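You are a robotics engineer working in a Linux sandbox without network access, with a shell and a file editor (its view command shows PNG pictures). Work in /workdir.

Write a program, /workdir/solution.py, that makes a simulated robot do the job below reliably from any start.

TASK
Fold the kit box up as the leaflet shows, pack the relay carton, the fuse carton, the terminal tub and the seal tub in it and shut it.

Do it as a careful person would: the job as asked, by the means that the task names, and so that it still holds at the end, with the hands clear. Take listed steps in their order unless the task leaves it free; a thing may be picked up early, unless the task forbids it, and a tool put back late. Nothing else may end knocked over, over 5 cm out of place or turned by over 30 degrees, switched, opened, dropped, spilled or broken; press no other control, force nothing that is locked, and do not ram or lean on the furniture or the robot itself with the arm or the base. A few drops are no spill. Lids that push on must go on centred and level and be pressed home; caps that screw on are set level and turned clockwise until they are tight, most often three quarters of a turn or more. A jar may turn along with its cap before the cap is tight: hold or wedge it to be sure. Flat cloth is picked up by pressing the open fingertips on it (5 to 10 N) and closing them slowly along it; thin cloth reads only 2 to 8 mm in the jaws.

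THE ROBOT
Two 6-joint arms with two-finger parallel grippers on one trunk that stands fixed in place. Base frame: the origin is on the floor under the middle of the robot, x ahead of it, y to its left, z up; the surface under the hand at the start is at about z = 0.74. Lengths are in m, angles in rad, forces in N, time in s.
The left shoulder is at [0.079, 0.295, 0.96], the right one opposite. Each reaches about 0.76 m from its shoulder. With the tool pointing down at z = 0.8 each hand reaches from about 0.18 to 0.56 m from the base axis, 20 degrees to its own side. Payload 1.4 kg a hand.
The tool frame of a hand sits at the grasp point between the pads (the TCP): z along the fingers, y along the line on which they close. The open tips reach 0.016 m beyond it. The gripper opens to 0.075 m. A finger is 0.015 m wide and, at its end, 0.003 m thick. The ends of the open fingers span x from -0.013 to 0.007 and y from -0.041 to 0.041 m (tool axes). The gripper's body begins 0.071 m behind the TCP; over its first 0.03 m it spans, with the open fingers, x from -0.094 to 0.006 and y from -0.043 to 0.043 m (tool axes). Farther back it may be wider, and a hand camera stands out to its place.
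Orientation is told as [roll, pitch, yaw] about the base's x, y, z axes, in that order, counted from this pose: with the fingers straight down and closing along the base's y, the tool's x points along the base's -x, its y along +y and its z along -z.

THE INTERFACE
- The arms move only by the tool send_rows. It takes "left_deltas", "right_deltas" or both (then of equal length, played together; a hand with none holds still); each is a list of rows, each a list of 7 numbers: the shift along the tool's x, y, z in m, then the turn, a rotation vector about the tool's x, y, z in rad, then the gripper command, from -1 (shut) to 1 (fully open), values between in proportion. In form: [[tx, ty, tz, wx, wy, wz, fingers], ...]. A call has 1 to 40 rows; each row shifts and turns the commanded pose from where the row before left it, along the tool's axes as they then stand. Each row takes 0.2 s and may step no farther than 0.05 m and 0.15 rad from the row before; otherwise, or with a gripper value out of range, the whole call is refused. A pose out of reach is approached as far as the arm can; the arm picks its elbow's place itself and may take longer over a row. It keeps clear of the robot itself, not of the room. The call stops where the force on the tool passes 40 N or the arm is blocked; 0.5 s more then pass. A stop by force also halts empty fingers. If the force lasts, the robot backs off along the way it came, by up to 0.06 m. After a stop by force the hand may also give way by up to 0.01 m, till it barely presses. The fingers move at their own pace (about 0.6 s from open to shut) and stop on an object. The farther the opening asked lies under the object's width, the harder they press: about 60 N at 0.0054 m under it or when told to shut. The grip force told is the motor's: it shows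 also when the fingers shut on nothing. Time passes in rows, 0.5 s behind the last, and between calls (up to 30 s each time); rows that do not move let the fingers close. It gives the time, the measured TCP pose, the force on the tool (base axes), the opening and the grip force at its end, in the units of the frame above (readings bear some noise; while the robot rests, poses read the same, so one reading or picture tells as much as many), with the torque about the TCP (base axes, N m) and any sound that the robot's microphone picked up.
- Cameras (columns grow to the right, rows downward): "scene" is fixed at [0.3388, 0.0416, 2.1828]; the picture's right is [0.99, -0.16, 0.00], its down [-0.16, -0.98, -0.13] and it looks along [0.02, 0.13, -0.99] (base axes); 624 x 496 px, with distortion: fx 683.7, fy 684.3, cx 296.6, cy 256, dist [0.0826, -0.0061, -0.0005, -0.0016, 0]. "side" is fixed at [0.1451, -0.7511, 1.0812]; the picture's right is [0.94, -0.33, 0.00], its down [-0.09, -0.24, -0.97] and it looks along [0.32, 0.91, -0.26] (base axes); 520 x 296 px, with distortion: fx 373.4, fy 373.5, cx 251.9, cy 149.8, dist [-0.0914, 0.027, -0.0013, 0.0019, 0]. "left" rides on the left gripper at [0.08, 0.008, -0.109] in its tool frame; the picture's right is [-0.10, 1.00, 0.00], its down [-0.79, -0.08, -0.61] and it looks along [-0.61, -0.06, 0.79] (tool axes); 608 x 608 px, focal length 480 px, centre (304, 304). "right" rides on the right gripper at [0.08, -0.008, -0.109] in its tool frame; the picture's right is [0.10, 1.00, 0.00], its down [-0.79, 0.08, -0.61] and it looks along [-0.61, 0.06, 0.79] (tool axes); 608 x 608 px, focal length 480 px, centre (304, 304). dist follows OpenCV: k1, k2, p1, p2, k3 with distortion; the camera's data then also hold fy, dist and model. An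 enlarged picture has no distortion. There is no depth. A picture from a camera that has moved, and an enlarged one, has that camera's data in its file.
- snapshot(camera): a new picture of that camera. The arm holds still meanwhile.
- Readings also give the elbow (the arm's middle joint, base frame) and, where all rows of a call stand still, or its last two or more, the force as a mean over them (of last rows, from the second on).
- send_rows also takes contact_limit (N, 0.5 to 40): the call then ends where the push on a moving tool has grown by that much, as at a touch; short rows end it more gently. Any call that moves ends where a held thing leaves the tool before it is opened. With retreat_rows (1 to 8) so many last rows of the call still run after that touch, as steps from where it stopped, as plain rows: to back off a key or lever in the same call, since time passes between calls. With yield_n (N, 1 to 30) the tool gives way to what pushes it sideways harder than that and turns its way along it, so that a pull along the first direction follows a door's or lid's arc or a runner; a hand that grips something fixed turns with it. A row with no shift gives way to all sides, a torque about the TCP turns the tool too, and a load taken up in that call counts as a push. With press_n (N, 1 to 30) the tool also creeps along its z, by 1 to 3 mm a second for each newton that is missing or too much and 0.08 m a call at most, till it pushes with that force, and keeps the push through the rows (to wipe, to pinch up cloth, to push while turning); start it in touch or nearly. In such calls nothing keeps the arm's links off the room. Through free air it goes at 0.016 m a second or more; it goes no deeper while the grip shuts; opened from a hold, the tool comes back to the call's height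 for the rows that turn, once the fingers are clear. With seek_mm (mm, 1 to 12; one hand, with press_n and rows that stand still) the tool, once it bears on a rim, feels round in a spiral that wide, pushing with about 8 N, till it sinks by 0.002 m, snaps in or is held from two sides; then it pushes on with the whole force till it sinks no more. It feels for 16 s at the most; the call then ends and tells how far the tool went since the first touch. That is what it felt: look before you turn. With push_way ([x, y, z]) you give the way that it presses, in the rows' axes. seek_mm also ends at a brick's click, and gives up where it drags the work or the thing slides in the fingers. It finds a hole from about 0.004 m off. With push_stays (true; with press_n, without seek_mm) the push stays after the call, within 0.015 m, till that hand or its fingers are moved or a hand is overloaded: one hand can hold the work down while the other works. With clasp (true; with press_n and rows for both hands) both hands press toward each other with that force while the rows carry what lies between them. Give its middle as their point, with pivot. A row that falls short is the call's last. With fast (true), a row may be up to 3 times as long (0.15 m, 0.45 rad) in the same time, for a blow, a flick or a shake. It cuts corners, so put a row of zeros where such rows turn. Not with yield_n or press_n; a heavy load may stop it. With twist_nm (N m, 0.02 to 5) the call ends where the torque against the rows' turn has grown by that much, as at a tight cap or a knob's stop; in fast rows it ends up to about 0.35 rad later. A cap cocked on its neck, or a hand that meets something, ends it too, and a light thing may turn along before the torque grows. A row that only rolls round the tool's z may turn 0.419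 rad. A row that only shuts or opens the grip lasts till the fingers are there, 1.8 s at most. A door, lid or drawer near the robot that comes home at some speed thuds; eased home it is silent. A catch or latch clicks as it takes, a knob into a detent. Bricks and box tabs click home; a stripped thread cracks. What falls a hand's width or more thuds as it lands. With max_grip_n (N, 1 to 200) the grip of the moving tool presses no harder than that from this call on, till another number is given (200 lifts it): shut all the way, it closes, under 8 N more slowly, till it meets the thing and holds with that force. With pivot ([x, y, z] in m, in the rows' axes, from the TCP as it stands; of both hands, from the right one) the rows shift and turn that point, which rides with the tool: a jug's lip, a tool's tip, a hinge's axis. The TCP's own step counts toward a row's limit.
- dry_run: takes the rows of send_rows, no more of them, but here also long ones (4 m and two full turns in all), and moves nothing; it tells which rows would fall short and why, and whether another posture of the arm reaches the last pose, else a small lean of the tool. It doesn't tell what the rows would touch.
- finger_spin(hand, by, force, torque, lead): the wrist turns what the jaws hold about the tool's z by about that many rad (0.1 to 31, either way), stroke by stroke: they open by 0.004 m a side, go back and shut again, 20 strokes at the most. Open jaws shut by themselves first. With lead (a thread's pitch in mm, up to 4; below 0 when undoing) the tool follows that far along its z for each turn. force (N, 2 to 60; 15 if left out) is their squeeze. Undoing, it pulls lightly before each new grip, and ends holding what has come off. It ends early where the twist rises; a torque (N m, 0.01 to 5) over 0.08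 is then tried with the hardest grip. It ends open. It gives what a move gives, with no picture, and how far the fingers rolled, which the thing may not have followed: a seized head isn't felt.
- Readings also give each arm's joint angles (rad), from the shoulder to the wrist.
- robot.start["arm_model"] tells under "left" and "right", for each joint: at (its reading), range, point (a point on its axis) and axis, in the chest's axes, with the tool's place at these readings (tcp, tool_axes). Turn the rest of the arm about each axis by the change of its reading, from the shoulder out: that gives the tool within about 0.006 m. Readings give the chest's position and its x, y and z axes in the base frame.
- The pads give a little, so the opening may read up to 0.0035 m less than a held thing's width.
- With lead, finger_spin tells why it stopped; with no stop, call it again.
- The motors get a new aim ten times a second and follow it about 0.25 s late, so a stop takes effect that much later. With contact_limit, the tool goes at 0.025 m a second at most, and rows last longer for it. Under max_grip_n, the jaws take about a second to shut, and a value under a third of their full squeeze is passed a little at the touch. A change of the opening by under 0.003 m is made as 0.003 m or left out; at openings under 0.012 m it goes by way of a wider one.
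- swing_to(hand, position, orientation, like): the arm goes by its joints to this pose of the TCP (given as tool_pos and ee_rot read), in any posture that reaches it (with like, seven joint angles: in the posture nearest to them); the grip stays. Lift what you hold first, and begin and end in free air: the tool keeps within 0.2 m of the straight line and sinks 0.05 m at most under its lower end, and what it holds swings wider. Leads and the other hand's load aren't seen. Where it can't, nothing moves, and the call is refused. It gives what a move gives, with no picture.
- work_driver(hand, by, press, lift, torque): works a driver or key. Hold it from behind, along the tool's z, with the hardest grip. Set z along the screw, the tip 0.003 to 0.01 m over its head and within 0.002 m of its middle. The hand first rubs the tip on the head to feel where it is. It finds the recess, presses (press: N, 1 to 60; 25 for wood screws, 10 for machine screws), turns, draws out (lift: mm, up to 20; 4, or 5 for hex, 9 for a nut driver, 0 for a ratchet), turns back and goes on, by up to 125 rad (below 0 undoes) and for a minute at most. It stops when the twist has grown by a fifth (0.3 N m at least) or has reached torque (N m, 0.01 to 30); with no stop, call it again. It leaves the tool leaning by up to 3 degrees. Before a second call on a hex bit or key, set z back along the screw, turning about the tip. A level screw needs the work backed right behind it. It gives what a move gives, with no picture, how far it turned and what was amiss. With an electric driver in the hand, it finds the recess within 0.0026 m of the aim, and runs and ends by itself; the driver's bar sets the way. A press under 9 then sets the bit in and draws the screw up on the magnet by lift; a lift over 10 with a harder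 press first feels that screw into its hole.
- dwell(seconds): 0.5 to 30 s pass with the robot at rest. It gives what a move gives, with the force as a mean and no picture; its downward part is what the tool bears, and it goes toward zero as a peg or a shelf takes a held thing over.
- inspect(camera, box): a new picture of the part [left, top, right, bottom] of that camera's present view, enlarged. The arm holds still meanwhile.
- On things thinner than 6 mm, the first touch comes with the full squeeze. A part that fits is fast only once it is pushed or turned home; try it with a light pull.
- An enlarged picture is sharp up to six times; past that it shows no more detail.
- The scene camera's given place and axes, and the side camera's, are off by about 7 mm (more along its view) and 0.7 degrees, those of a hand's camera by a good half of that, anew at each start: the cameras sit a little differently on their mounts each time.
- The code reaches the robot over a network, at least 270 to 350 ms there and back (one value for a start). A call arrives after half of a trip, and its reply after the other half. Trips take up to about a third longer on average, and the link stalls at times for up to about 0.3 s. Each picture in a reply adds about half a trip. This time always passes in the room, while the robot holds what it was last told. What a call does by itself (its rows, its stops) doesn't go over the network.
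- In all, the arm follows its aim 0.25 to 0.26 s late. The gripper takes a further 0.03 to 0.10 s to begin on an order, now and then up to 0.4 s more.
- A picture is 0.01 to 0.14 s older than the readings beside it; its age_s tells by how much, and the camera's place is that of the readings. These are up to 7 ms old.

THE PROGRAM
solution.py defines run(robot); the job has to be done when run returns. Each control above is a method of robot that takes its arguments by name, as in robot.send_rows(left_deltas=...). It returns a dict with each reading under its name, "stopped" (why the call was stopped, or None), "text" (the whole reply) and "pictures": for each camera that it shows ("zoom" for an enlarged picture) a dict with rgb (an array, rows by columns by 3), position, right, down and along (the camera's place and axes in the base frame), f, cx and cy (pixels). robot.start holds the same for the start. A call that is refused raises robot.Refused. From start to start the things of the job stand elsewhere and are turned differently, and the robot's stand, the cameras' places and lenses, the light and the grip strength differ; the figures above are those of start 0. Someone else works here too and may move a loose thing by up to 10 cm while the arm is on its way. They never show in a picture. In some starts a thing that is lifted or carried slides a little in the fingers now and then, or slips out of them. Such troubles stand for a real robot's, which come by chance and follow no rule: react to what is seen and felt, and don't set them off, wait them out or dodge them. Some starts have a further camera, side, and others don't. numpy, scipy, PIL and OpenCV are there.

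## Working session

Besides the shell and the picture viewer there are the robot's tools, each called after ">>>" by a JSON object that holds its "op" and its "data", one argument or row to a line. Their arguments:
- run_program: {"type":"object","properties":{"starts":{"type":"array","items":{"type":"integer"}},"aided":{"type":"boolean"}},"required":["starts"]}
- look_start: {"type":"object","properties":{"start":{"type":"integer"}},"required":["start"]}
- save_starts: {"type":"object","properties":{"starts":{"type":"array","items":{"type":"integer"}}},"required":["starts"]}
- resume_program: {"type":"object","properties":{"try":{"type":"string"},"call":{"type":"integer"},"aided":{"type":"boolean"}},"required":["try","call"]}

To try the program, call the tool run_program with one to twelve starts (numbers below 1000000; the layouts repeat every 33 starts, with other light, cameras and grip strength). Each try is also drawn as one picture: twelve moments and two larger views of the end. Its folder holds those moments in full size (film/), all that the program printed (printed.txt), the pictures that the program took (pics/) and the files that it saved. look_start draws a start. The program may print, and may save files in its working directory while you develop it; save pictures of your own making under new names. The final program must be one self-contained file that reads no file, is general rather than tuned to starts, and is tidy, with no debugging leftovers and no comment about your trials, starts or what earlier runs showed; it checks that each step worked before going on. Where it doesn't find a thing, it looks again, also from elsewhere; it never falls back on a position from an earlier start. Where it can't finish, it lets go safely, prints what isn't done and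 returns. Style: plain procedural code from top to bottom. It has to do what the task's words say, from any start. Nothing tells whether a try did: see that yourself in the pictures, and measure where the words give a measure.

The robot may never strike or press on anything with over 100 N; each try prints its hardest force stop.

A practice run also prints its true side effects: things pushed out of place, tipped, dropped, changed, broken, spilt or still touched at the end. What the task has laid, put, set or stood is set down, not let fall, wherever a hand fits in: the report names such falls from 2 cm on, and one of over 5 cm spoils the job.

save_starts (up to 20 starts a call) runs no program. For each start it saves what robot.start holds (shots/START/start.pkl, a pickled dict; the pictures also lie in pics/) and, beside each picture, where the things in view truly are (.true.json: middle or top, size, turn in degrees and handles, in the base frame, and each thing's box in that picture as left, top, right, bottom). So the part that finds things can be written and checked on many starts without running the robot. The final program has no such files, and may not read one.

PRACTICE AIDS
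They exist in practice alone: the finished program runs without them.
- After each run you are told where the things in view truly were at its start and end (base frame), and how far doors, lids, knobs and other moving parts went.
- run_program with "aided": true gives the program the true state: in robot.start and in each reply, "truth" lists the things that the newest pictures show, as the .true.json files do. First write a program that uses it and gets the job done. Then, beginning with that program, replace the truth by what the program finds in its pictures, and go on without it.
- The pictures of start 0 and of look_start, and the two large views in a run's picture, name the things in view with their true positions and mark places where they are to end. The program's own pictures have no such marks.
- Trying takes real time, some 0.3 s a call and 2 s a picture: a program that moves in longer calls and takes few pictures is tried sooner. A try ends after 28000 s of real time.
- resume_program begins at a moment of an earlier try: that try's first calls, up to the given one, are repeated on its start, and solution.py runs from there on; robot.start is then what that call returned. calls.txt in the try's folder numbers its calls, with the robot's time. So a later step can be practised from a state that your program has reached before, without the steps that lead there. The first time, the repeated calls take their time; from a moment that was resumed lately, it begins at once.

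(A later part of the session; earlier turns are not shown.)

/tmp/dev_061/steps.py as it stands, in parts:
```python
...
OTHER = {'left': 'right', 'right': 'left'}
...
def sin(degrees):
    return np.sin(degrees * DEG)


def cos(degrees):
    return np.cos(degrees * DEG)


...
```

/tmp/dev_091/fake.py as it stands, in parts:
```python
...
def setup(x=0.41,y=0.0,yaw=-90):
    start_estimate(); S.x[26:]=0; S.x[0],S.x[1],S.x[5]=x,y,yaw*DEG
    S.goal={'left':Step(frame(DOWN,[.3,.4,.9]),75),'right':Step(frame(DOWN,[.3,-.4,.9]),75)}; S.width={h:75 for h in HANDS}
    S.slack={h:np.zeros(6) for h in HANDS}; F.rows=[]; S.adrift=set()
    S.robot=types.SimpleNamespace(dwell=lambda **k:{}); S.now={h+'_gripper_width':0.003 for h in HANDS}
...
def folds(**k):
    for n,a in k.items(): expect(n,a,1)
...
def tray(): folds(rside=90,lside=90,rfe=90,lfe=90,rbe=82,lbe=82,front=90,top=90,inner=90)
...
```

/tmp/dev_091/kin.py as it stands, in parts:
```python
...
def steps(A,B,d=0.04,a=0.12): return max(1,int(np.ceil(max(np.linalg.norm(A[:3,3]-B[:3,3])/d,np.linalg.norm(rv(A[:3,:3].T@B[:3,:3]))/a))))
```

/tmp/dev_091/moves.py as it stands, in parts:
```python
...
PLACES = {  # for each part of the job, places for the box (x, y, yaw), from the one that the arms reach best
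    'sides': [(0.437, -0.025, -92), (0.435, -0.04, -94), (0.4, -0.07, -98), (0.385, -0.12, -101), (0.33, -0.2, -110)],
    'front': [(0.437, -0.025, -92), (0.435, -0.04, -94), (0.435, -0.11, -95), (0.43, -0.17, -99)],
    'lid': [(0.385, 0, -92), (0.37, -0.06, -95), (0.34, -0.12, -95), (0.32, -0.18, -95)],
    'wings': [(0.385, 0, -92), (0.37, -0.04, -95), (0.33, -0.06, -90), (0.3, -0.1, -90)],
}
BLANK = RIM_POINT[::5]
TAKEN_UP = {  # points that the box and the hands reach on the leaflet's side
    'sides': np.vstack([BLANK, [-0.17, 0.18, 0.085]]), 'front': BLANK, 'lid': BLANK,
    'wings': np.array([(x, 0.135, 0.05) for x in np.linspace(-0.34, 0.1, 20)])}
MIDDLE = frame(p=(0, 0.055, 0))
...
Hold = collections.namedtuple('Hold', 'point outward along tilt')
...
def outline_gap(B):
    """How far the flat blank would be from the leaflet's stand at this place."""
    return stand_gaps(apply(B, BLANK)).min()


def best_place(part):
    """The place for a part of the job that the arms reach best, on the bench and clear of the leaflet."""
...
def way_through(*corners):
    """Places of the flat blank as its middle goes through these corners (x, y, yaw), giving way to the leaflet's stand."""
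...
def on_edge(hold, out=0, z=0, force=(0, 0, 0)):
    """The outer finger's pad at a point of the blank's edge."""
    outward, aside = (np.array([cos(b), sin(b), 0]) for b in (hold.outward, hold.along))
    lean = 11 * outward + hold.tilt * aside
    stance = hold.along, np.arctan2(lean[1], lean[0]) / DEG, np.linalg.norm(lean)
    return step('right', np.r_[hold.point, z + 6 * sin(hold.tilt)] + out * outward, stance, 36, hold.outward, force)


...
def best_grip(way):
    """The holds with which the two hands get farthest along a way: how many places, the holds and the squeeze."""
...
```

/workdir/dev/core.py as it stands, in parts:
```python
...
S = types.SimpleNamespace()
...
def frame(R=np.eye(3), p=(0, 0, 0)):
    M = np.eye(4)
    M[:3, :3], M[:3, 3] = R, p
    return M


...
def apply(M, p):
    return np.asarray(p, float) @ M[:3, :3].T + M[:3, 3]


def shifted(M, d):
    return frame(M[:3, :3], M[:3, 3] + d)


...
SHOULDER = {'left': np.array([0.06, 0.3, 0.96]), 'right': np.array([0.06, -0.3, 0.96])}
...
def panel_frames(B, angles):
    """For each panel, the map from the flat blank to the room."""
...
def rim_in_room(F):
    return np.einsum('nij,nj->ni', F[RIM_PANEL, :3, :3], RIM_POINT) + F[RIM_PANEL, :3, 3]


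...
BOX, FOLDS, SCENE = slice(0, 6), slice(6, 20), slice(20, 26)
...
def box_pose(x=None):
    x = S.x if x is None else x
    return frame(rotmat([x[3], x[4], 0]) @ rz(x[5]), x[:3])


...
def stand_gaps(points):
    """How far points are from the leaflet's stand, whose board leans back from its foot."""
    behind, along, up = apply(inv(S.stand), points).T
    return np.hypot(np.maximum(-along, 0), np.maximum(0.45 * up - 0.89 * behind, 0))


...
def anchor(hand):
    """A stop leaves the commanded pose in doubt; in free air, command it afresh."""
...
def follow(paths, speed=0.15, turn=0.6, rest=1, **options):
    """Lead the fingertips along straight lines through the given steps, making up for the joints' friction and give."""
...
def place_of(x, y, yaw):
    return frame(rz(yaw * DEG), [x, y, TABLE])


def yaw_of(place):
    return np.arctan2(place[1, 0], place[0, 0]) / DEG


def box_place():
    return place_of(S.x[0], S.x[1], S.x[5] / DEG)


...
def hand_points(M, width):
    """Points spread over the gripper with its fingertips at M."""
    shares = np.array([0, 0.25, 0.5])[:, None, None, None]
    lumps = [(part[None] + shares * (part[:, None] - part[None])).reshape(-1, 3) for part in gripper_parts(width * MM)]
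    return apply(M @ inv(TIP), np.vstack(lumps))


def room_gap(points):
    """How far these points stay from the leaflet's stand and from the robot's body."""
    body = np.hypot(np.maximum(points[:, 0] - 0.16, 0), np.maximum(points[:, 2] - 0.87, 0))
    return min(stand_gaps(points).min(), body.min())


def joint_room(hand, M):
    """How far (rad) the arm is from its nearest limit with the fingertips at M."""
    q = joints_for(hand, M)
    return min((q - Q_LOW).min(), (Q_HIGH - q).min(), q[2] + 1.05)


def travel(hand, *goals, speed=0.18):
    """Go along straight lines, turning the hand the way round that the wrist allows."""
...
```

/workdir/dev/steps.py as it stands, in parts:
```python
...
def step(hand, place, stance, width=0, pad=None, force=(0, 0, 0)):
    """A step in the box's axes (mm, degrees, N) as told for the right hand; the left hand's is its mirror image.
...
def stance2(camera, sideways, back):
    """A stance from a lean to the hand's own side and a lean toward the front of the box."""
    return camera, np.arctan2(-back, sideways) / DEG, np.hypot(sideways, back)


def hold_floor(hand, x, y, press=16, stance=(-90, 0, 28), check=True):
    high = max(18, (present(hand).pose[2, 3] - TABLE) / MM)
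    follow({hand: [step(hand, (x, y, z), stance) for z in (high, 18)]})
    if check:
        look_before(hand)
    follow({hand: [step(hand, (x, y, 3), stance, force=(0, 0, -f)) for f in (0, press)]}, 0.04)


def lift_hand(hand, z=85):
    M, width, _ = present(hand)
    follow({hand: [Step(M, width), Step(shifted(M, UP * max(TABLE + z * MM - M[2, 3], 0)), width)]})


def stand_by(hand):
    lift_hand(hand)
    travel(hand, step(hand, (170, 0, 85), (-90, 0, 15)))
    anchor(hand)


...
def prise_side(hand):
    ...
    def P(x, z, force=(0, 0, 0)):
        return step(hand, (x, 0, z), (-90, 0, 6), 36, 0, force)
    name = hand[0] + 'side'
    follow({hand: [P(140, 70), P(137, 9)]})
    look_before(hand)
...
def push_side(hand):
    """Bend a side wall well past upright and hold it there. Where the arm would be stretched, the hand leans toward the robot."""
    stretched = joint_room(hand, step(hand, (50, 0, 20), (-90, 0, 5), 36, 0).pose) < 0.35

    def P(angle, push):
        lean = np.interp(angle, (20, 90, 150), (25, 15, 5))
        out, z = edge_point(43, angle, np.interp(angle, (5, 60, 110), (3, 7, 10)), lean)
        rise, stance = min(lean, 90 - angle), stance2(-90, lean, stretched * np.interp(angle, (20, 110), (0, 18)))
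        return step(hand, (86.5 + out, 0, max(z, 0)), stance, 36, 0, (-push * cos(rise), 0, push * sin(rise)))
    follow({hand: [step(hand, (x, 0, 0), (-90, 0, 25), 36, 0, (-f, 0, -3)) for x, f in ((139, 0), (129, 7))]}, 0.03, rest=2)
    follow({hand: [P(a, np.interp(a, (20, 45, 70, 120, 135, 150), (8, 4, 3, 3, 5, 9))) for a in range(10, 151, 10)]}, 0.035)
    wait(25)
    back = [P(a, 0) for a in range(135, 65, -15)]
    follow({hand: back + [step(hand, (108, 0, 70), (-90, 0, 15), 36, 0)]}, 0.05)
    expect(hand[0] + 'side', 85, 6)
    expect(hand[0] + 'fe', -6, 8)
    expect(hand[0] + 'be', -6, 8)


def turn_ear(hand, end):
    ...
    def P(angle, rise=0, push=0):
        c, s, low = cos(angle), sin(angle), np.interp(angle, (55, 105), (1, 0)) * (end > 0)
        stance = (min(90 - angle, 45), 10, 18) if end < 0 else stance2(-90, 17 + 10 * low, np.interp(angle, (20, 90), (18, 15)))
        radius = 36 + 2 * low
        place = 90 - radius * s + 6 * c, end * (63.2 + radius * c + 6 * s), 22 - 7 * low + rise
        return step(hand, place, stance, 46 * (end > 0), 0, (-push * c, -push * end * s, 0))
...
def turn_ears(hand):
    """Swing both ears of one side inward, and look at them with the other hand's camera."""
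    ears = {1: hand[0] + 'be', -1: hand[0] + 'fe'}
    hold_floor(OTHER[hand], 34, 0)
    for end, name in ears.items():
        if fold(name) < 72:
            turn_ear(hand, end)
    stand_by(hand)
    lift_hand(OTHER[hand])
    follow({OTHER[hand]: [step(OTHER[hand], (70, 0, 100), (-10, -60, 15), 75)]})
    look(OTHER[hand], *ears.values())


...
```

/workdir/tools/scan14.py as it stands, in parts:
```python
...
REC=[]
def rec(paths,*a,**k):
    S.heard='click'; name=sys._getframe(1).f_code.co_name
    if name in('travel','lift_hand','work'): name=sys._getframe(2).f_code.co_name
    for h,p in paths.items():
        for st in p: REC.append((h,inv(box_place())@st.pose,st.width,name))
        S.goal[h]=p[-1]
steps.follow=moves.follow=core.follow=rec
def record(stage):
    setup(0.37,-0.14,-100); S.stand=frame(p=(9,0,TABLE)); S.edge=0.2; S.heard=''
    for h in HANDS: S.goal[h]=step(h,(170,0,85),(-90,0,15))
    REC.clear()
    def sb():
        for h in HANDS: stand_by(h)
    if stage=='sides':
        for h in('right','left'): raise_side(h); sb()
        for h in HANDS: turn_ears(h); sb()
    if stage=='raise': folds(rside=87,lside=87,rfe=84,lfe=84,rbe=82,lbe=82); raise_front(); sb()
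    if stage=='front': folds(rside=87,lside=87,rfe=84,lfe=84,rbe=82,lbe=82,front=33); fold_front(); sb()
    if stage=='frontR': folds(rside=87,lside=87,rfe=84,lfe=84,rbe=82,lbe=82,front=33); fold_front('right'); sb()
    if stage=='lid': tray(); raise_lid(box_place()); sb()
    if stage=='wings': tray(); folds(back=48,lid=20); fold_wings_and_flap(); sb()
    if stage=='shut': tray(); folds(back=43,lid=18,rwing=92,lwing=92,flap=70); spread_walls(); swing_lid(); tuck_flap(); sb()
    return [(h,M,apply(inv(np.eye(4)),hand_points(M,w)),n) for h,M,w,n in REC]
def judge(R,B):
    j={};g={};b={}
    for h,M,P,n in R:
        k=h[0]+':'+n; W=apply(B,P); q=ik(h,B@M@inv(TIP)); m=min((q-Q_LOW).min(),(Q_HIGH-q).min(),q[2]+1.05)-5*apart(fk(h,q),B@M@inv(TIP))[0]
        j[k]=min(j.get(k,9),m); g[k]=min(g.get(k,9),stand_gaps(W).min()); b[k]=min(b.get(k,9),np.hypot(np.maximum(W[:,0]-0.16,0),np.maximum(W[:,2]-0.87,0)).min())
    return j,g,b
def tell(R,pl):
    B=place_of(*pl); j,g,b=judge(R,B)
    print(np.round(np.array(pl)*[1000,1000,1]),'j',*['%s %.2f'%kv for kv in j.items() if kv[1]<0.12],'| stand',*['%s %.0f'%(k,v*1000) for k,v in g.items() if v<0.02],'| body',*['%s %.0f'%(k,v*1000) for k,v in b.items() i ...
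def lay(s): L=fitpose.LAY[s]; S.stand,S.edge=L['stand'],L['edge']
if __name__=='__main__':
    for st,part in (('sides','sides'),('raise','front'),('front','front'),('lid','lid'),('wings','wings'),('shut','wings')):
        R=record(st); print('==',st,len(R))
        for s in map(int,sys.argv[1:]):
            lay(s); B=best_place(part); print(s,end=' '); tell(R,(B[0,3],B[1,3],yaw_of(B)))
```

```bash
cd /workdir; cat > /tmp/s14.py <<'E'
import os; os.environ['OMP_NUM_THREADS']='1'; os.environ['OPENBLAS_NUM_THREADS']='1'
import sys; sys.path.insert(0,'/workdir/tools')
from scan14 import *
import itertools, multiprocessing as mp
def run(st):
    R=[r for r in record(st) if r[3]!='stand_by']; R=[r for k,r in enumerate(R) if k%2==0 or st not in('sides',)]; lay(14); out=[]
    for pl in itertools.product(np.arange(0.27,0.45,0.02),np.arange(-0.26,-0.05,0.02),range(-130,-79,7)):
        B=place_of(*pl); og=outline_gap(B) if st not in('wings','shut') else 1
        if og<0.012: continue
        j,g,b=judge(R,B); out.append((min(min(j.values())/0.15,min(g.values())/0.02,min(b.values())/0.02,1)+0.1*(min(min(j.values())/0.15,1)+min(min(g.values())/0.02,1)+min(min(b.values())/0.02,1)),pl))
    return st,sorted(out)[::-1][:6]
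with mp.Pool(2) as P:
    for st,best in P.map(run,['sides','wings','shut','raise','front','lid'],1):
        print('==',st); R=[r for r in record(st) if r[3]!='stand_by']; lay(14)
        for s,pl in best: tell(R,pl)
E
time python /tmp/s14.py
```

```text
== sides
[ 390. -140. -102.] j l:turn_ear 0.12 | stand l:hold_floor 7 l:prise_side 0 l:push_side 0 l:turn_ear 0 l:turn_ears 7 | body r:turn_ear 19 | blank 12
[ 270. -140. -123.] j r:push_side 0.11 l:turn_ear 0.09 r:turn_ear 0.03 | stand l:push_side 11 | body r:prise_side 0 r:push_side 0 r:hold_floor 0 l:push_side 9 l:turn_ear 0 r:turn_ears 0 r:turn_ear 0 | blank 70
[ 290. -160. -123.] j l:turn_ear 0.07 r:turn_ear 0.00 | stand l:push_side 17 | body r:prise_side 0 r:push_side 0 r:hold_floor 0 l:turn_ear 0 r:turn_ears 0 r:turn_ear 0 | blank 76
[ 310. -200. -109.] j l:turn_ear 0.12 r:turn_ear 0.03 | stand | body r:prise_side 7 r:push_side 0 r:hold_floor 15 l:turn_ear 0 r:turn_ears 15 r:turn_ear 0 | blank 95
[ 270. -120. -116.] j r:turn_ear 0.04 | stand l:push_side 13 l:turn_ear 6 | body r:prise_side 0 r:push_side 0 r:hold_floor 0 l:push_side 0 l:turn_ear 0 r:turn_ears 0 r:turn_ear 0 | blank 46
[ 310. -180. -116.] j l:prise_side 0.10 l:turn_ear 0.03 r:turn_ear 0.00 | stand l:push_side 16 | body r:prise_side 0 r:push_side 0 r:hold_floor 6 l:turn_ear 2 r:turn_ears 6 r:turn_ear 0 | blank 80
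== wings
[330. -60. -88.] j | stand | body | blank 0
[310. -60. -88.] j | stand | body l:twist_wing 18 | blank 0
[350. -60. -88.] j | stand l:twist_wing 19 l:lay_wing_over 15 | body | blank 0
[330. -60. -95.] j | stand l:twist_wing 15 l:lay_wing_over 13 | body | blank 0
[330. -80. -95.] j | stand l:twist_wing 13 l:lay_wing_over 10 | body | blank 0
[310. -60. -95.] j r:twist_wing 0.10 r:fold_flap 0.10 | stand | body r:twist_wing 10 | blank 0
== shut
[390. -60. -88.] j | stand | body | blank 0
[390. -80. -88.] j | stand | body | blank 0
[ 390. -100.  -88.] j | stand | body | blank 0
[ 390. -120.  -88.] j | stand | body | blank 0
[370. -60. -88.] j | stand | body | blank 0
[370. -60. -95.] j | stand | body | blank 0
== raise
[ 430. -160.  -95.] j | stand | body | blank 21
[ 430. -180.  -95.] j | stand | body | blank 41
[ 430. -200.  -95.] j | stand | body | blank 61
[ 430. -220.  -95.] j | stand | body | blank 81
[ 430. -240.  -95.] j | stand | body | blank 100
[ 430. -260.  -95.] j | stand | body | blank 120
== front
[ 430. -160.  -95.] j | stand | body l:roll_front 19 | blank 21
[ 430. -180.  -95.] j | stand | body l:roll_front 19 | blank 41
[ 430. -200.  -95.] j | stand | body l:roll_front 19 | blank 61
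[ 430. -220.  -95.] j | stand | body l:roll_front 19 | blank 81
[ 430. -180.  -88.] j | stand | body l:roll_front 19 | blank 21
[ 430. -200.  -88.] j | stand | body l:roll_front 19 | blank 40
== lid
[ 370. -140. -109.] j | stand | body | blank 19
[ 370. -160.  -95.] j | stand | body | blank 31
[ 350. -140.  -95.] j | stand | body | blank 14
[ 350. -140. -102.] j | stand | body | blank 21
[ 350. -140. -109.] j | stand | body | blank 25
[ 350. -140. -116.] j | stand | body | blank 27
real	0m33.408s
user	1m2.259s
sys	0m0.124s
```

```bash
cd /workdir; cat > /tmp/s14b.py <<'E'
import os; os.environ['OMP_NUM_THREADS']='1'; os.environ['OPENBLAS_NUM_THREADS']='1'
import sys; sys.path.insert(0,'/workdir/tools')
from scan14 import *
import itertools, multiprocessing as mp
core.joint_room=steps.joint_room=lambda *a:1
R0=[r for r in record('sides') if r[3]!='stand_by']; lay(14)
def leaned(R,back,side=0):
    out=[]
    for h,M,P,n in R:
        T=frame(p=M[:3,3])@frame(rx(back*DEG)@ry(side*DEG))@frame(p=-M[:3,3]); out.append((h,T@M,apply(T,P),n))
    return out
groups={}
for r in R0:
    k=r[0][0]+':'+r[3]
    if r[3]=='turn_ear': k+='B' if r[1][1,3]>0 else 'F'
    groups.setdefault(k,[]).append(r)
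V={k:{(b,s):leaned(g[::2]+g[-1:],b,s) for b in (0,10,20,30) for s in (0,10)} if k[0]=='l' else {(0,0):g[::2]+g[-1:]} for k,g in groups.items()}
def one(pl):
    B=place_of(*pl)
    if outline_gap(B)<0.015: return -9,pl,''
    tot=[];txt=[]
    for k,v in V.items():
        best=(-9,)
        for bs,R in v.items():
            j,g,b=(min(d.values()) for d in judge(R,B)); sc=min(j/0.15,g/0.018,b/0.008+0.3,1)
            if sc>best[0]+0.05: best=(sc,bs,j,g,b)
            if sc==1: break
        tot.append(best[0])
        if best[0]<1 or best[1]!=(0,0): txt.append('%s%s j%.2f g%.0f b%.0f'%(k,best[1],best[2],best[3]*1000,best[4]*1000))
    return min(tot)+0.1*np.mean(tot),pl,' '.join(txt)
with mp.Pool(2) as P:
    for s,pl,t in sorted(P.map(one,list(itertools.product(np.arange(0.35,0.43,0.015),np.arange(-0.23,-0.13,0.015),range(-116,-90,6)))))[::-1][:10]: print('%.2f'%s,np.array(pl)*[1000,1000,1],t)
E
time python /tmp/s14b.py
```

```text
1.10 [ 395. -230. -116.] l:hold_floor(30, 0) j0.50 g89 b130 l:prise_side(30, 0) j0.52 g46 b132 l:push_side(30, 0) j0.23 g22 b101 l:turn_earB(30, 0) j0.33 g41 b142 l:turn_earF(20, 0) j0.17 g61 b60 l:turn_ears(30, 0) j0.58 g89 b129
1.03 [ 380. -215. -116.] l:hold_floor(20, 0) j0.31 g79 b129 l:prise_side(20, 0) j0.27 g41 b134 l:push_side(30, 10) j0.18 g29 b76 l:turn_earB(30, 0) j0.56 g42 b127 l:turn_earF(10, 0) j0.17 g55 b59 r:turn_earF(0, 0) j0.23 g206 b5 l:turn_ears(20, 0) j0.42 g79 b124
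1.03 [ 380. -230. -116.] l:hold_floor(20, 0) j0.14 g90 b129 l:prise_side(30, 0) j0.61 g54 b117 l:push_side(30, 0) j0.34 g28 b86 l:turn_earB(30, 0) j0.45 g51 b127 l:turn_earF(10, 0) j0.20 g57 b59 r:turn_earF(0, 0) j0.16 g218 b5 l:turn_ears(20, 0) j0.29 g90 b124
1.03 [ 380. -200. -116.] l:hold_floor(20, 0) j0.43 g69 b129 l:prise_side(20, 0) j0.41 g28 b134 l:push_side(30, 10) j0.37 g17 b76 l:turn_earB(20, 0) j0.29 g24 b136 l:turn_earF(10, 0) j0.15 g52 b59 r:turn_earF(0, 0) j0.24 g194 b5 l:turn_ears(20, 0) j0.53 g69 b124
0.99 [ 380. -200. -110.] l:hold_floor(20, 0) j0.57 g75 b115 l:prise_side(20, 0) j0.52 g28 b118 l:push_side(30, 10) j0.32 g17 b69 l:turn_earB(20, 0) j0.44 g27 b126 l:turn_earF(10, 0) j0.31 g69 b44 r:turn_earF(0, 0) j0.13 g199 b5 l:turn_ears(10, 0) j0.26 g59 b134
0.71 [ 395. -200. -110.] l:hold_floor(20, 0) j0.46 g65 b130 l:prise_side(20, 0) j0.42 g23 b133 l:push_side(30, 10) j0.21 g11 b84 l:turn_earB(20, 0) j0.31 g21 b141 l:turn_earF(10, 0) j0.28 g55 b59 r:turn_earF(0, 0) j0.13 g190 b20 l:turn_ears(20, 0) j0.56 g65 b130
0.62 [ 395. -200. -116.] l:hold_floor(20, 0) j0.31 g59 b144 l:prise_side(20, 0) j0.29 g22 b149 l:push_side(30, 10) j0.27 g9 b91 l:turn_earB(30, 0) j0.56 g23 b142 l:turn_earF(20, 10) j0.21 g78 b52 l:turn_ears(20, 0) j0.42 g59 b139
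0.61 [ 395. -215. -116.] l:hold_floor(20, 0) j0.15 g70 b144 l:prise_side(30, 0) j0.62 g34 b132 l:push_side(30, 0) j0.39 g9 b101 l:turn_earB(30, 0) j0.46 g31 b142 l:turn_earF(10, 0) j0.15 g42 b74 l:turn_ears(20, 0) j0.29 g70 b139
0.58 [ 410. -230. -116.] l:hold_floor(30, 0) j0.39 g79 b145 l:prise_side(30, 0) j0.42 g39 b146 l:push_side(30, 0) j0.07 g15 b116 l:turn_earB(30, 0) j0.18 g33 b157 l:turn_earF(20, 0) j0.15 g48 b75 l:turn_ears(30, 0) j0.48 g79 b144
0.40 [ 410. -200. -110.] l:hold_floor(20, 0) j0.34 g54 b145 l:prise_side(30, 0) j0.71 g17 b130 l:push_side(30, 10) j0.07 g5 b99 l:turn_earB(30, 10) j0.43 g39 b138 l:turn_earF(10, 0) j0.25 g42 b74 r:turn_earF(0, 0) j0.12 g182 b35 l:turn_ears(20, 0) j0.45 g54 b145
real	0m8.357s
user	0m15.612s
sys	0m0.060s
```

```bash
cd /workdir; cat > /tmp/s14c.py <<'E'
import sys; sys.path.insert(0,'/workdir/tools')
from scan14 import *
setup(0.354,-0.181,-135); lay(14)
tgt=place_of(0.385,-0.21,-113)
A,B=((*(M@MIDDLE)[:2,3],yaw_of(M)) for M in (box_place(),tgt)); way=way_through(A,B); print(len(way))
for h,edges in (('left',[((-129.3,45),180),((-129.3,-25),180),((-129.3,50),180),((0,-156.2),-90),((-48,-159.2),-90),((48,-159.2),-90)]),('right',[((129.3,45),0),((129.3,50),0),((129.3,-25),0),((0,267.3),90),((50,267.3),90),((-50,267.3),90)])):
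    for point,outward in edges:
        along = min((outward - 90, outward + 90), key=lambda b: cos(b + yaw_of(way[0])))
        for tilt in (0,14,28):
            hold=Hold(point,outward,along,tilt); held=inv(box_place())@on_edge(hold).pose
            print(h,point,along,tilt,' '.join('%.2f/%.0f'%(joint_room(h,shifted(B@held,0.03*UP)),1000*room_gap(hand_points(B@held,36))) for B in way))
print(best_grip(way))
E
python /tmp/s14c.py
```

```text
5
left (-129.3, 45) 270 0 -0.28/55 -0.28/58 -0.28/54 -0.28/50 -0.28/48
left (-129.3, 45) 270 14 -0.28/53 -0.28/49 -0.28/46 -0.28/44 -0.28/44
left (-129.3, 45) 270 28 0.28/41 0.35/38 0.40/37 0.44/39 0.46/40
left (-129.3, -25) 270 0 -0.28/25 -0.28/26 -0.28/30 -0.28/36 -0.28/38
left (-129.3, -25) 270 14 0.36/22 0.42/28 0.47/30 0.51/35 0.53/39
left (-129.3, -25) 270 28 0.92/22 0.95/28 0.97/31 0.98/36 0.98/39
left (-129.3, 50) 270 0 -0.28/55 -0.28/57 -0.28/56 -0.28/52 -0.28/48
left (-129.3, 50) 270 14 -0.28/52 -0.28/51 -0.28/48 -0.28/46 -0.28/45
left (-129.3, 50) 270 28 0.21/43 0.29/40 0.34/39 0.39/40 0.41/41
left (0, -156.2) 0 0 0.26/0 0.13/0 0.00/0 -0.12/6 -0.24/15
left (0, -156.2) 0 14 0.16/0 0.03/0 -0.09/0 -0.22/0 -0.33/0
left (0, -156.2) 0 28 0.03/0 -0.10/0 -0.22/0 -0.34/0 -0.45/0
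left (-48, -159.2) 0 0 0.38/24 0.25/23 0.11/24 -0.03/26 -0.16/31
left (-48, -159.2) 0 14 0.28/0 0.14/0 0.01/3 -0.13/9 -0.26/16
left (-48, -159.2) 0 28 0.16/0 0.01/0 -0.13/0 -0.26/0 -0.38/9
left (48, -159.2) 0 0 0.15/0 0.02/0 -0.10/0 -0.21/0 -0.32/0
left (48, -159.2) 0 14 0.05/0 -0.08/0 -0.19/0 -0.30/0 -0.41/0
left (48, -159.2) 0 28 -0.09/0 -0.20/0 -0.31/0 -0.42/0 -0.52/0
right (129.3, 45) -90 0 0.64/43 0.75/58 0.87/75 0.99/93 0.91/113
right (129.3, 45) -90 14 0.43/18 0.52/31 0.62/46 0.72/62 0.83/81
right (129.3, 45) -90 28 0.26/1 0.31/12 0.38/25 0.46/40 0.56/58
right (129.3, 50) -90 0 0.66/47 0.77/62 0.89/79 0.98/97 0.90/118
right (129.3, 50) -90 14 0.45/22 0.54/35 0.64/50 0.74/67 0.85/85
right (129.3, 50) -90 28 0.27/5 0.32/16 0.40/29 0.48/45 0.58/62
right (129.3, -25) -90 0 0.41/0 0.49/5 0.59/17 0.69/32 0.80/49
right (129.3, -25) -90 14 0.26/0 0.31/0 0.37/0 0.45/1 0.54/16
right (129.3, -25) -90 28 0.16/0 0.15/0 0.17/0 0.22/0 0.29/0
right (0, 267.3) 0 0 -0.28/234 -0.28/217 -0.28/200 -0.28/183 -0.28/166
right (0, 267.3) 0 14 0.38/255 -0.06/239 -0.28/223 -0.28/206 -0.28/190
right (0, 267.3) 0 28 0.65/258 0.44/264 0.02/249 -0.28/233 -0.28/218
right (50, 267.3) 0 0 0.21/267 -0.28/260 -0.28/245 -0.28/230 -0.28/214
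right (50, 267.3) 0 14 0.47/244 0.32/281 -0.28/268 -0.28/253 -0.28/238
right (50, 267.3) 0 28 0.67/222 0.52/261 0.28/294 -0.28/280 -0.28/266
right (-50, 267.3) 0 0 -0.28/193 -0.28/174 -0.28/155 -0.28/136 -0.28/117
right (-50, 267.3) 0 14 -0.28/215 -0.28/196 -0.28/178 -0.28/159 -0.28/141
right (-50, 267.3) 0 28 0.48/238 0.15/221 -0.28/203 -0.28/186 -0.28/169
(5, {'left': Hold(point=(-129.3, 45), outward=180, along=270, tilt=28), 'right': Hold(point=(129.3, 45), outward=0, along=-90, tilt=0)}, 7)
```

```bash
cd /workdir; sed -n '/^\[26[2-9]\]/p;/^\[29[01]\]/p' runs/093_start154/log.txt | cut -c1-150; cat > /tmp/s14d.py <<'E'
import sys; sys.path.insert(0,'/workdir/tools')
from scan14 import *
for st in ('sides','raise','front','lid','wings','shut'):
    R=record(st); print('==',st)
    for h in HANDS:
        P=np.vstack([r[2] for r in R if r[0]==h and r[3]!='stand_by']); P[:,2]-=0; N=np.concatenate([[r[3]]*len(r[2]) for r in R if r[0]==h and r[3]!='stand_by']); e=P[:,1]-0.5*P[:,2]
        print(h[0],*['%d:%.0f(%.0f,%s)'%(x,1000*e[k].max(),1000*P[k][e[k].argmax(),2],N[k][e[k].argmax()][:6]) for x in range(-360,0,40) for k in [(P[:,0]*1000>=x)&(P[:,0]*1000<x+40)] if k.any()])
for f in (dict(back=48,lid=20),dict(back=40,lid=15),dict(back=43,lid=18,rwing=92,lwing=92,flap=70)):
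    setup(); tray(); folds(**f); P=apply(inv(box_place()),rim_in_room(panel_frames(box_pose(),S.x[FOLDS]))); e=P[:,1]-0.5*P[:,2]; print(f,P[e.argmax()]*1000,e.max()*1000)
E
python /tmp/s14d.py
```

```text
[263] move_by_wall R[87.   2.4 82.2] e[-0.  -2.6 -2.8] F[ 1 -2 -2] w30 | rside=86 lside=85 rfe=86 lfe=86 rbe=91 lbe=91 (438 -167 742 y-99 t0)
[264] lift_hand L[-182.4  -48.9   83.4] e[-1.1 -2.6 -1.6] F[ 0  0 -1] w0 | rside=86 lside=85 rfe=86 lfe=86 rbe=91 lbe=91 (438 -167 742 y-99 t0)
[265] travel L[-170.6   -1.7   86.5] e[-0.6 -1.7  1.5] F[ -4 -11   0] w0 | rside=86 lside=85 rfe=86 lfe=86 rbe=91 lbe=91 (438 -167 742 y-99 t0)
[266] lift_hand R[86.9  2.7 83. ] e[-0.1 -2.3 -2. ] F[0 1 0] w30 | rside=86 lside=85 rfe=86 lfe=86 rbe=91 lbe=91 (438 -167 742 y-99 t0)
[267] travel R[170.1  -2.5  83.1] e[ 0.1 -2.5 -1.9] F[-1 -3  0] w0 | rside=86 lside=85 rfe=86 lfe=86 rbe=91 lbe=91 (438 -167 742 y-99 t0)
[268] look scene True fit 0.91 n609 r20 c0 box [ 429.3 -162.1] -98.2 (438 -167 742 y-99 t0) rside=85/86 lside=85/85 rfe=82/86 lfe=87/86 rbe=89/91 lbe=
[268] BEGIN raising the front wall  | rside=86 lside=85 rfe=86 lfe=86 rbe=91 lbe=91 (438 -167 742 y-99 t0) t627 real 1387
[269] travel R[-52.8  61.   57.2] e[-0.8 -2.5 -0.8] F[1 1 2] w31 | rside=86 lside=85 rfe=86 lfe=86 rbe=91 lbe=91 (438 -167 742 y-99 t0)
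[290] travel R[168.6  -2.3  80.3] e[-1.4 -2.3 -4.7] F[-1 -2 -1] w0 | rside=86 lside=86 rfe=86 lfe=86 rbe=90 lbe=91 front=37 top=1 inner=1 (437 -172 74
[291] look scene True fit 0.88 n579 r18 c0 box [ 428.7 -167.1] -97.0 (437 -172 742 y-97 t0) rside=85/86 lside=85/86 rfe=82/86 lfe=87/86 rbe=89/90 lbe=
== sides
l -280:-18(190,push_s) -240:68(60,push_s) -200:126(95,turn_e) -160:127(93,turn_e) -120:119(98,turn_e) -80:105(126,turn_e) -40:90(133,turn_e)
r -40:46(103,push_s)
== raise
l -320:-111(93,raise_) -280:-67(142,raise_) -240:-61(16,raise_) -200:-40(64,raise_) -160:-37(133,raise_) -120:-37(122,raise_) -80:-61(137,raise_) -40:-130(131,raise_)
r -120:48(116,raise_) -80:73(15,raise_) -40:67(34,raise_)
== front
l -320:-258(153,roll_f) -280:-265(163,roll_f) -240:-248(125,roll_f) -200:-71(81,<genex) -160:-78(96,<genex) -120:-58(99,<genex) -80:-45(36,<genex) -40:-40(23,<genex)
r -40:20(107,hold_f)
== lid
l -200:-29(90,hold_f) -160:37(108,take_w) -120:37(108,take_w) -80:37(108,take_w) -40:32(119,take_w)
r
== wings
l -360:68(94,twist_) -320:82(53,twist_) -280:82(53,lay_wi) -240:87(118,lay_wi) -200:87(118,lay_wi) -160:85(118,lay_wi) -120:70(102,lay_wi) -80:65(91,lay_wi) -40:-9(2,hold_f)
r -40:-57(143,twist_)
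== shut
l -320:-123(192,check_) -280:-108(166,check_) -240:-110(188,check_) -200:-8(166,spread) -160:18(114,spread) -120:17(108,spread) -80:12(117,spread) -40:-52(44,tuck_f)
r -40:128(110,tuck_f)
{'back': 48, 'lid': 20} [85. 95. 34.] 78.63426978375304
{'back': 40, 'lid': 15} [ 64. 190. 158.] 110.83343787486987
{'back': 43, 'lid': 18, 'rwing': 92, 'lwing': 92, 'flap': 70} [-76. 158. 139.] 88.49007210931597
```

```bash
cd /workdir; rm -rf /tmp/dev_093; cp -r dev /tmp/dev_093; python - <<'E'
def sub(f,a,b):
    s=open(f).read(); assert s.count(a)==1,(f,a,s.count(a)); open(f,'w').write(s.replace(a,b))
s='dev/steps.py'
sub(s,'''def hold_floor(hand, x, y, press=16, stance=(-90, 0, 28), check=True):
    high''','''def slant(hand, most):
    """How far (degrees) a hand leans toward the robot to work on a blank that lies far from its shoulder."""
    return np.interp(np.linalg.norm(S.x[:2] - SHOULDER[hand][:2]), (0.53, 0.575), (0, most))


def hold_floor(hand, x, y, press=16, stance=None, check=True):
    stance = stance or stance2(-90, 28, slant(hand, 18))
    high''')
sub(s,'''    lift_hand(hand)
    travel(hand, step(hand, (170, 0, 85), (-90, 0, 15)))
    anchor(hand)
''','''    """Wait beside the box, or nearer to the robot where the arm or the leaflet leaves no room there."""
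    for back in range(0, 31, 5):
        goal = step(hand, (170, -3 * back, 85), stance2(-90, 15, back))
        if joint_room(hand, goal.pose) > 0.2 and stand_gaps(hand_points(goal.pose, 0)).min() > 0.035:
            break
    lift_hand(hand)
    travel(hand, goal)
    anchor(hand)
''')
sub(s,'''        return step(hand, (x, 0, z), (-90, 0, 6), 36, 0, force)
    name = hand[0] + 'side'
''','''        return step(hand, (x, 0, z + 6 * sin(back)), stance2(-90, 6, back), 36, 0, force)
    name, back = hand[0] + 'side', slant(hand, 24)
''')
sub(s,'''    stretched = joint_room(hand, step(hand, (50, 0, 20), (-90, 0, 5), 36, 0).pose) < 0.35

    def P(angle, push):''','''    first = slant(hand, 28)
    last = max(first, 18 * (joint_room(hand, step(hand, (50, 0, 20), (-90, 0, 5), 36, 0).pose) < 0.35))

    def P(angle, push):''')
sub(s,'''stretched * np.interp(angle, (20, 110), (0, 18)))
        return step(hand, (86.5 + out, 0, max(z, 0)), stance, 36, 0, (-push * cos(rise), 0, push * sin(rise)))
    follow({hand: [step(hand, (x, 0, 0), (-90, 0, 25), 36, 0, (-f, 0, -3)) for x, f in ((139, 0), (129, 7))]}, 0.03, rest=2)
''','''np.interp(angle, (20, 110), (first, last)))
        return step(hand, (86.5 + out, 0, max(z, 6 * sin(first))), stance, 36, 0, (-push * cos(rise), 0, push * sin(rise)))
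    under = [step(hand, (x, 0, 6 * sin(first)), stance2(-90, 25, first), 36, 0, (-f, 0, -3)) for x, f in ((139, 0), (129, 7))]
    follow({hand: under}, 0.03, rest=2)
''')
sub(s,"[step(hand, (108, 0, 70), (-90, 0, 15), 36, 0)]}, 0.05)","[step(hand, (108, 0, 70), stance2(-90, 15, first), 36, 0)]}, 0.05)")
sub(s,'''        stance = (min(90 - angle, 45), 10, 18) if end < 0 else stance2(-90, 17 + 10 * low, np.interp(angle, (20, 90), (18, 15)))
''','''        stance = (stance2(min(90 - angle, 45), 18, slant(hand, 13) - 3) if end < 0 else
                  stance2(-90, 17 + 10 * low, np.interp(angle, (20, 90), (18, 15)) + slant(hand, 18)))
''')
sub(s,'''    follow({OTHER[hand]: [step(OTHER[hand], (70, 0, 100), (-10, -60, 15), 75)]})''','''    follow({OTHER[hand]: [step(OTHER[hand], (70, 0, 100), (-10, -60, 15 + slant(OTHER[hand], 15)), 75)]})''')
m='dev/moves.py'
sub(m,"(0.385, -0.12, -101), (0.33, -0.2, -110)]","(0.385, -0.12, -101), (0.375, -0.16, -105), (0.383, -0.205, -112)]")
sub(m,"(0.435, -0.11, -95), (0.43, -0.17, -99)]","(0.435, -0.11, -95), (0.43, -0.16, -97), (0.428, -0.185, -94)]")
sub(m,"(0.33, -0.06, -90), (0.3, -0.1, -90)]","(0.35, -0.055, -92), (0.345, -0.08, -86)]")
sub(m,"""    'sides': np.vstack([BLANK, [-0.17, 0.18, 0.085]]), 'front': BLANK, 'lid': BLANK,
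""","""    'sides': np.vstack([BLANK, [-0.17, 0.18, 0.085], [-0.23, 0.09, 0.06]]),
    'front': np.vstack([BLANK, [-0.24, -0.04, 0.016]]), 'lid': BLANK,
""")
E
sed -i 's/^def rec(paths,\*a,\*\*k):/def rec(paths,*a,**k):/; s/^def record(stage):/def record(stage,pl=(0.37,-0.14,-100),L=None):/; s/    setup(0.37,-0.14,-100); S.stand=frame(p=(9,0,TABLE)); S.edge=0.2; S.heard=.*/    setup(*pl); S.stand=frame(p=(9,0,TABLE)); S.edge=0.2; S.heard=""\n    if L is not None: lay(L)/' tools/scan14.py
python - <<'E'
s=open('/workdir/tools/scan14.py').read()
s=s[:s.index("if __name__")]+'''if __name__=='__main__':
    for st,part in (('sides','sides'),('raise','front'),('front','front'),('lid','lid'),('wings','wings'),('shut','wings')):
        print('==',st)
        for s in map(int,sys.argv[1:]):
            setup(); lay(s); B=best_place(part); pl=(B[0,3],B[1,3],yaw_of(B)); R=record(st,pl,s); print(s,end=' '); tell(R,pl)
'''
open('/workdir/tools/scan14.py','w').write(s)
E
python tools/scan14.py 14 22 30 4 15 27
```

```text
== sides
14 [ 383. -205. -112.] j | stand l:push_side 2 l:turn_ear 15 | body r:turn_ear 8 | blank 74
22 [ 382. -131. -102.] j | stand | body r:turn_ear 11 | blank 23
30 [ 387. -113. -101.] j | stand l:turn_ear 7 | body r:turn_ear 17 | blank 59
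4 [ 384. -126. -102.] j | stand | body r:turn_ear 13 | blank 73
15 [ 389. -106. -100.] j | stand l:turn_ear 17 | body r:turn_ear 20 | blank 60
27 [ 391.  -99. -100.] j | stand | body | blank 19
== raise
14 [ 430. -160.  -97.] j | stand l:raise_front 16 | body | blank 23
22 [ 431. -153.  -97.] j | stand | body | blank 19
30 [ 435. -100.  -95.] j | stand | body | blank 24
4 [ 438. -110.  -95.] j | stand | body | blank 25
15 [435. -90. -95.] j | stand | body | blank 21
27 [ 430. -160.  -97.] j | stand | body | blank 20
== front
14 [ 430. -160.  -97.] j | stand | body l:roll_front 19 | blank 23
22 [ 431. -153.  -97.] j | stand | body l:roll_front 19 | blank 19
30 [ 435. -100.  -95.] j | stand | body | blank 24
4 [ 438. -110.  -95.] j | stand | body | blank 25
15 [435. -90. -95.] j | stand | body | blank 21
27 [ 430. -160.  -97.] j | stand | body l:roll_front 19 | blank 20
== lid
14 [ 331. -146.  -95.] j | stand | body | blank 23
22 [ 349. -103.  -95.] j | stand | body | blank 18
30 [361. -77. -95.] j | stand | body | blank 18
4 [353. -94. -95.] j | stand | body | blank 25
15 [361. -77. -95.] j | stand | body | blank 22
27 [357. -86. -95.] j | stand | body | blank 22
== wings
14 [345. -80. -86.] j r:twist_wing 0.00 r:lay_wing_over 0.03 | stand | body | blank 0
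22 [359. -49. -93.] j | stand | body | blank 0
30 [385.   0. -92.] j | stand | body | blank 0
4 [385.   0. -92.] j | stand | body | blank 0
15 [359. -49. -93.] j | stand | body | blank 0
27 [385.   0. -92.] j | stand | body | blank 0
== shut
14 [345. -80. -86.] j | stand | body l:swing_lid 0 | blank 0
22 [359. -49. -93.] j | stand | body l:swing_lid 17 | blank 0
30 [385.   0. -92.] j | stand | body | blank 0
4 [385.   0. -92.] j | stand | body | blank 0
15 [359. -49. -93.] j | stand | body l:swing_lid 17 | blank 0
27 [385.   0. -92.] j | stand | body | blank 0
```

```bash
cd /workdir; cat > /tmp/s14e.py <<'E'
import sys; sys.path.insert(0,'/workdir/tools')
from scan14 import *
import itertools
for pl in [(0.383,-0.205,-112),(0.38,-0.22,-112),(0.38,-0.225,-115),(0.375,-0.22,-110),(0.38,-0.235,-112),(0.385,-0.235,-116)]:
    tell(record('sides',pl,14),pl)
def own(pl,**f):
    setup(*pl); lay(14); tray(); folds(**f); return 1000*stand_gaps(rim_in_room(panel_frames(box_pose(),S.x[FOLDS]))).min()
for pl in itertools.product((0.335,0.35,0.36),(-0.045,-0.06,-0.075),(-92,-88,-84)):
    R=record('wings',pl,14)+record('shut',pl,14); print('%.0f %.0f'%(own(pl,back=48,lid=20),own(pl,back=43,lid=18,rwing=92,lwing=92,flap=70)),end=' '); tell(R,pl)
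E
python /tmp/s14e.py; sed -n '/^def on_roll/,/^def behind_box/p' dev/steps.py
```

```text
[ 383. -205. -112.] j | stand l:push_side 2 l:turn_ear 15 | body r:turn_ear 8 | blank 74
[ 380. -220. -112.] j r:turn_ear 0.07 | stand l:push_side 18 | body r:turn_ear 5 | blank 89
[ 380. -225. -115.] j l:turn_ear -0.08 | stand | body r:turn_ear 4 | blank 91
[ 375. -220. -110.] j r:turn_ear 0.00 | stand l:push_side 18 | body r:turn_ear 0 | blank 92
[ 380. -235. -112.] j l:turn_ear -0.14 r:turn_ear -0.02 | stand | body r:turn_ear 5 | blank 103
[ 385. -235. -116.] j l:hold_floor -0.05 l:stand_by -0.05 l:turn_ear -0.33 l:turn_ears -0.05 | stand | body r:turn_ear 9 | blank 97
11 2 [335. -45. -92.] j | stand l:lay_wing_over 19 | body l:swing_lid 0 | blank 0
14 4 [335. -45. -88.] j | stand r:tuck_flap 17 | body l:swing_lid 0 | blank 0
16 6 [335. -45. -84.] j | stand r:tuck_flap 4 | body l:swing_lid 0 l:tuck_flap 19 | blank 0
11 2 [335. -60. -92.] j | stand l:twist_wing 20 l:lay_wing_over 17 | body l:swing_lid 0 | blank 0
14 5 [335. -60. -88.] j | stand | body l:swing_lid 0 | blank 0
17 7 [335. -60. -84.] j r:twist_wing 0.05 r:lay_wing_over 0.08 | stand r:tuck_flap 19 | body l:swing_lid 0 l:tuck_flap 19 | blank 0
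10 2 [335. -75. -92.] j | stand l:twist_wing 18 l:lay_wing_over 15 | body l:swing_lid 0 | blank 0
14 5 [335. -75. -88.] j r:twist_wing 0.06 r:lay_wing_over 0.09 | stand | body l:swing_lid 0 | blank 0
18 8 [335. -75. -84.] j r:twist_wing -0.02 r:lay_wing_over 0.01 | stand | body l:swing_lid 0 l:tuck_flap 19 | blank 0
0 0 [350. -45. -92.] j | stand l:twist_wing 9 l:lay_wing_over 6 | body l:swing_lid 8 | blank 0
0 0 [350. -45. -88.] j | stand l:lay_wing_over 17 r:tuck_flap 15 | body l:swing_lid 5 | blank 0
2 0 [350. -45. -84.] j | stand r:tuck_flap 2 | body l:swing_lid 1 | blank 0
0 0 [350. -60. -92.] j | stand l:twist_wing 7 l:lay_wing_over 4 | body l:swing_lid 8 | blank 0
1 0 [350. -60. -88.] j | stand l:twist_wing 19 l:lay_wing_over 15 | body l:swing_lid 5 | blank 0
4 0 [350. -60. -84.] j r:twist_wing 0.05 r:lay_wing_over 0.09 | stand r:tuck_flap 17 | body l:swing_lid 1 | blank 0
0 0 [350. -75. -92.] j | stand l:twist_wing 5 l:lay_wing_over 1 | body l:swing_lid 8 | blank 0
1 0 [350. -75. -88.] j r:twist_wing 0.07 r:lay_wing_over 0.11 | stand l:twist_wing 17 l:lay_wing_over 13 | body l:swing_lid 5 | blank 0
5 0 [350. -75. -84.] j r:hand_over_flap 0.10 r:twist_wing -0.01 r:lay_wing_over 0.02 | stand | body l:swing_lid 1 | blank 0
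0 0 [360. -45. -92.] j | stand l:twist_wing 0 l:lay_wing_over 0 | body l:swing_lid 18 | blank 0
0 0 [360. -45. -88.] j | stand l:twist_wing 13 l:lay_wing_over 8 r:tuck_flap 13 | body l:swing_lid 15 | blank 0
0 0 [360. -45. -84.] j | stand l:lay_wing_over 16 r:tuck_flap 1 | body l:swing_lid 11 | blank 0
0 0 [360. -60. -92.] j | stand l:twist_wing 0 l:lay_wing_over 0 l:hand_over_flap 19 | body l:swing_lid 18 | blank 0
0 0 [360. -60. -88.] j | stand l:twist_wing 10 l:lay_wing_over 6 | body l:swing_lid 15 | blank 0
0 0 [360. -60. -84.] j r:hand_over_flap 0.11 r:twist_wing 0.06 r:lay_wing_over 0.09 | stand l:twist_wing 20 l:lay_wing_over 14 r:tuck_flap 15 | body l:swing_lid 11 | blank 0
0 0 [360. -75. -92.] j | stand l:twist_wing 0 l:lay_wing_over 0 l:hand_over_flap 17 | body l:swing_lid 18 | blank 0
0 0 [360. -75. -88.] j r:twist_wing 0.08 r:lay_wing_over 0.11 | stand l:twist_wing 8 l:lay_wing_over 4 | body l:swing_lid 15 | blank 0
0 0 [360. -75. -84.] j r:hand_over_flap 0.06 r:twist_wing -0.01 r:lay_wing_over 0.02 | stand l:twist_wing 18 l:lay_wing_over 12 | body l:swing_lid 11 | blank 0
def on_roll(z, width, y=-63, back=0):
    return step('left', (45, y, z), stance2(0, 12, back), width)


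def swing_lid():
    """Push the lid over, while the other hand holds the box at first. Gives whether its wings go in between the walls."""
    back, lid = fold('back'), fold('lid')
    follow({'left': [on_roll(85, 34), on_roll(60, 34)],
            'right': [on_lid('right', back, lid, x=140, clear=15), on_lid('right', back, lid, clear=15)]}, 0.1)
    look_before('left')
    follow({'left': [on_roll(32, 34)]}, 0.06)
    set_grip('left', 0)
    follow({'right': [on_lid('right', b, a, f) for b, a, f in ((back, lid, 0), (60, 22, 0.5), (75, 25, 0.8), (86, 27, 1))]}, 0.05)
    set_grip('left', 30)
    follow({'left': [on_roll(56, 30, back=15), on_roll(60, 30, -115, 15)]}, 0.1)
    follow({'right': [on_lid('right', 90, a, 2.2) for a in (36, 47, 59)]}, 0.05, rest=2)
    lag = (reached('right') - on_blank('lid', (60, 184.8, -5), back=90, lid=59)[0]) @ [0, sin(31), cos(31)]
    expect('back', 90, 1)
    expect('lid', 59 - 0.76 * lag, 5)
    box_may_have_moved(0.003, 0.03)
    if look('left', 'lid') and fold('lid') > 50:
        return True
    way = [on_lid('right', b, a) for b, a in ((90, 42), (80, 30), (60, 24))]
    follow({'right': way + [on_lid('right', 49, 23, x=x, clear=15) for x in (60, 140)]}, 0.05)
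    expect('back', 49, 5)
    expect('lid', 23, 5)
    return False


def behind_box(x, y, z, push=0):
```

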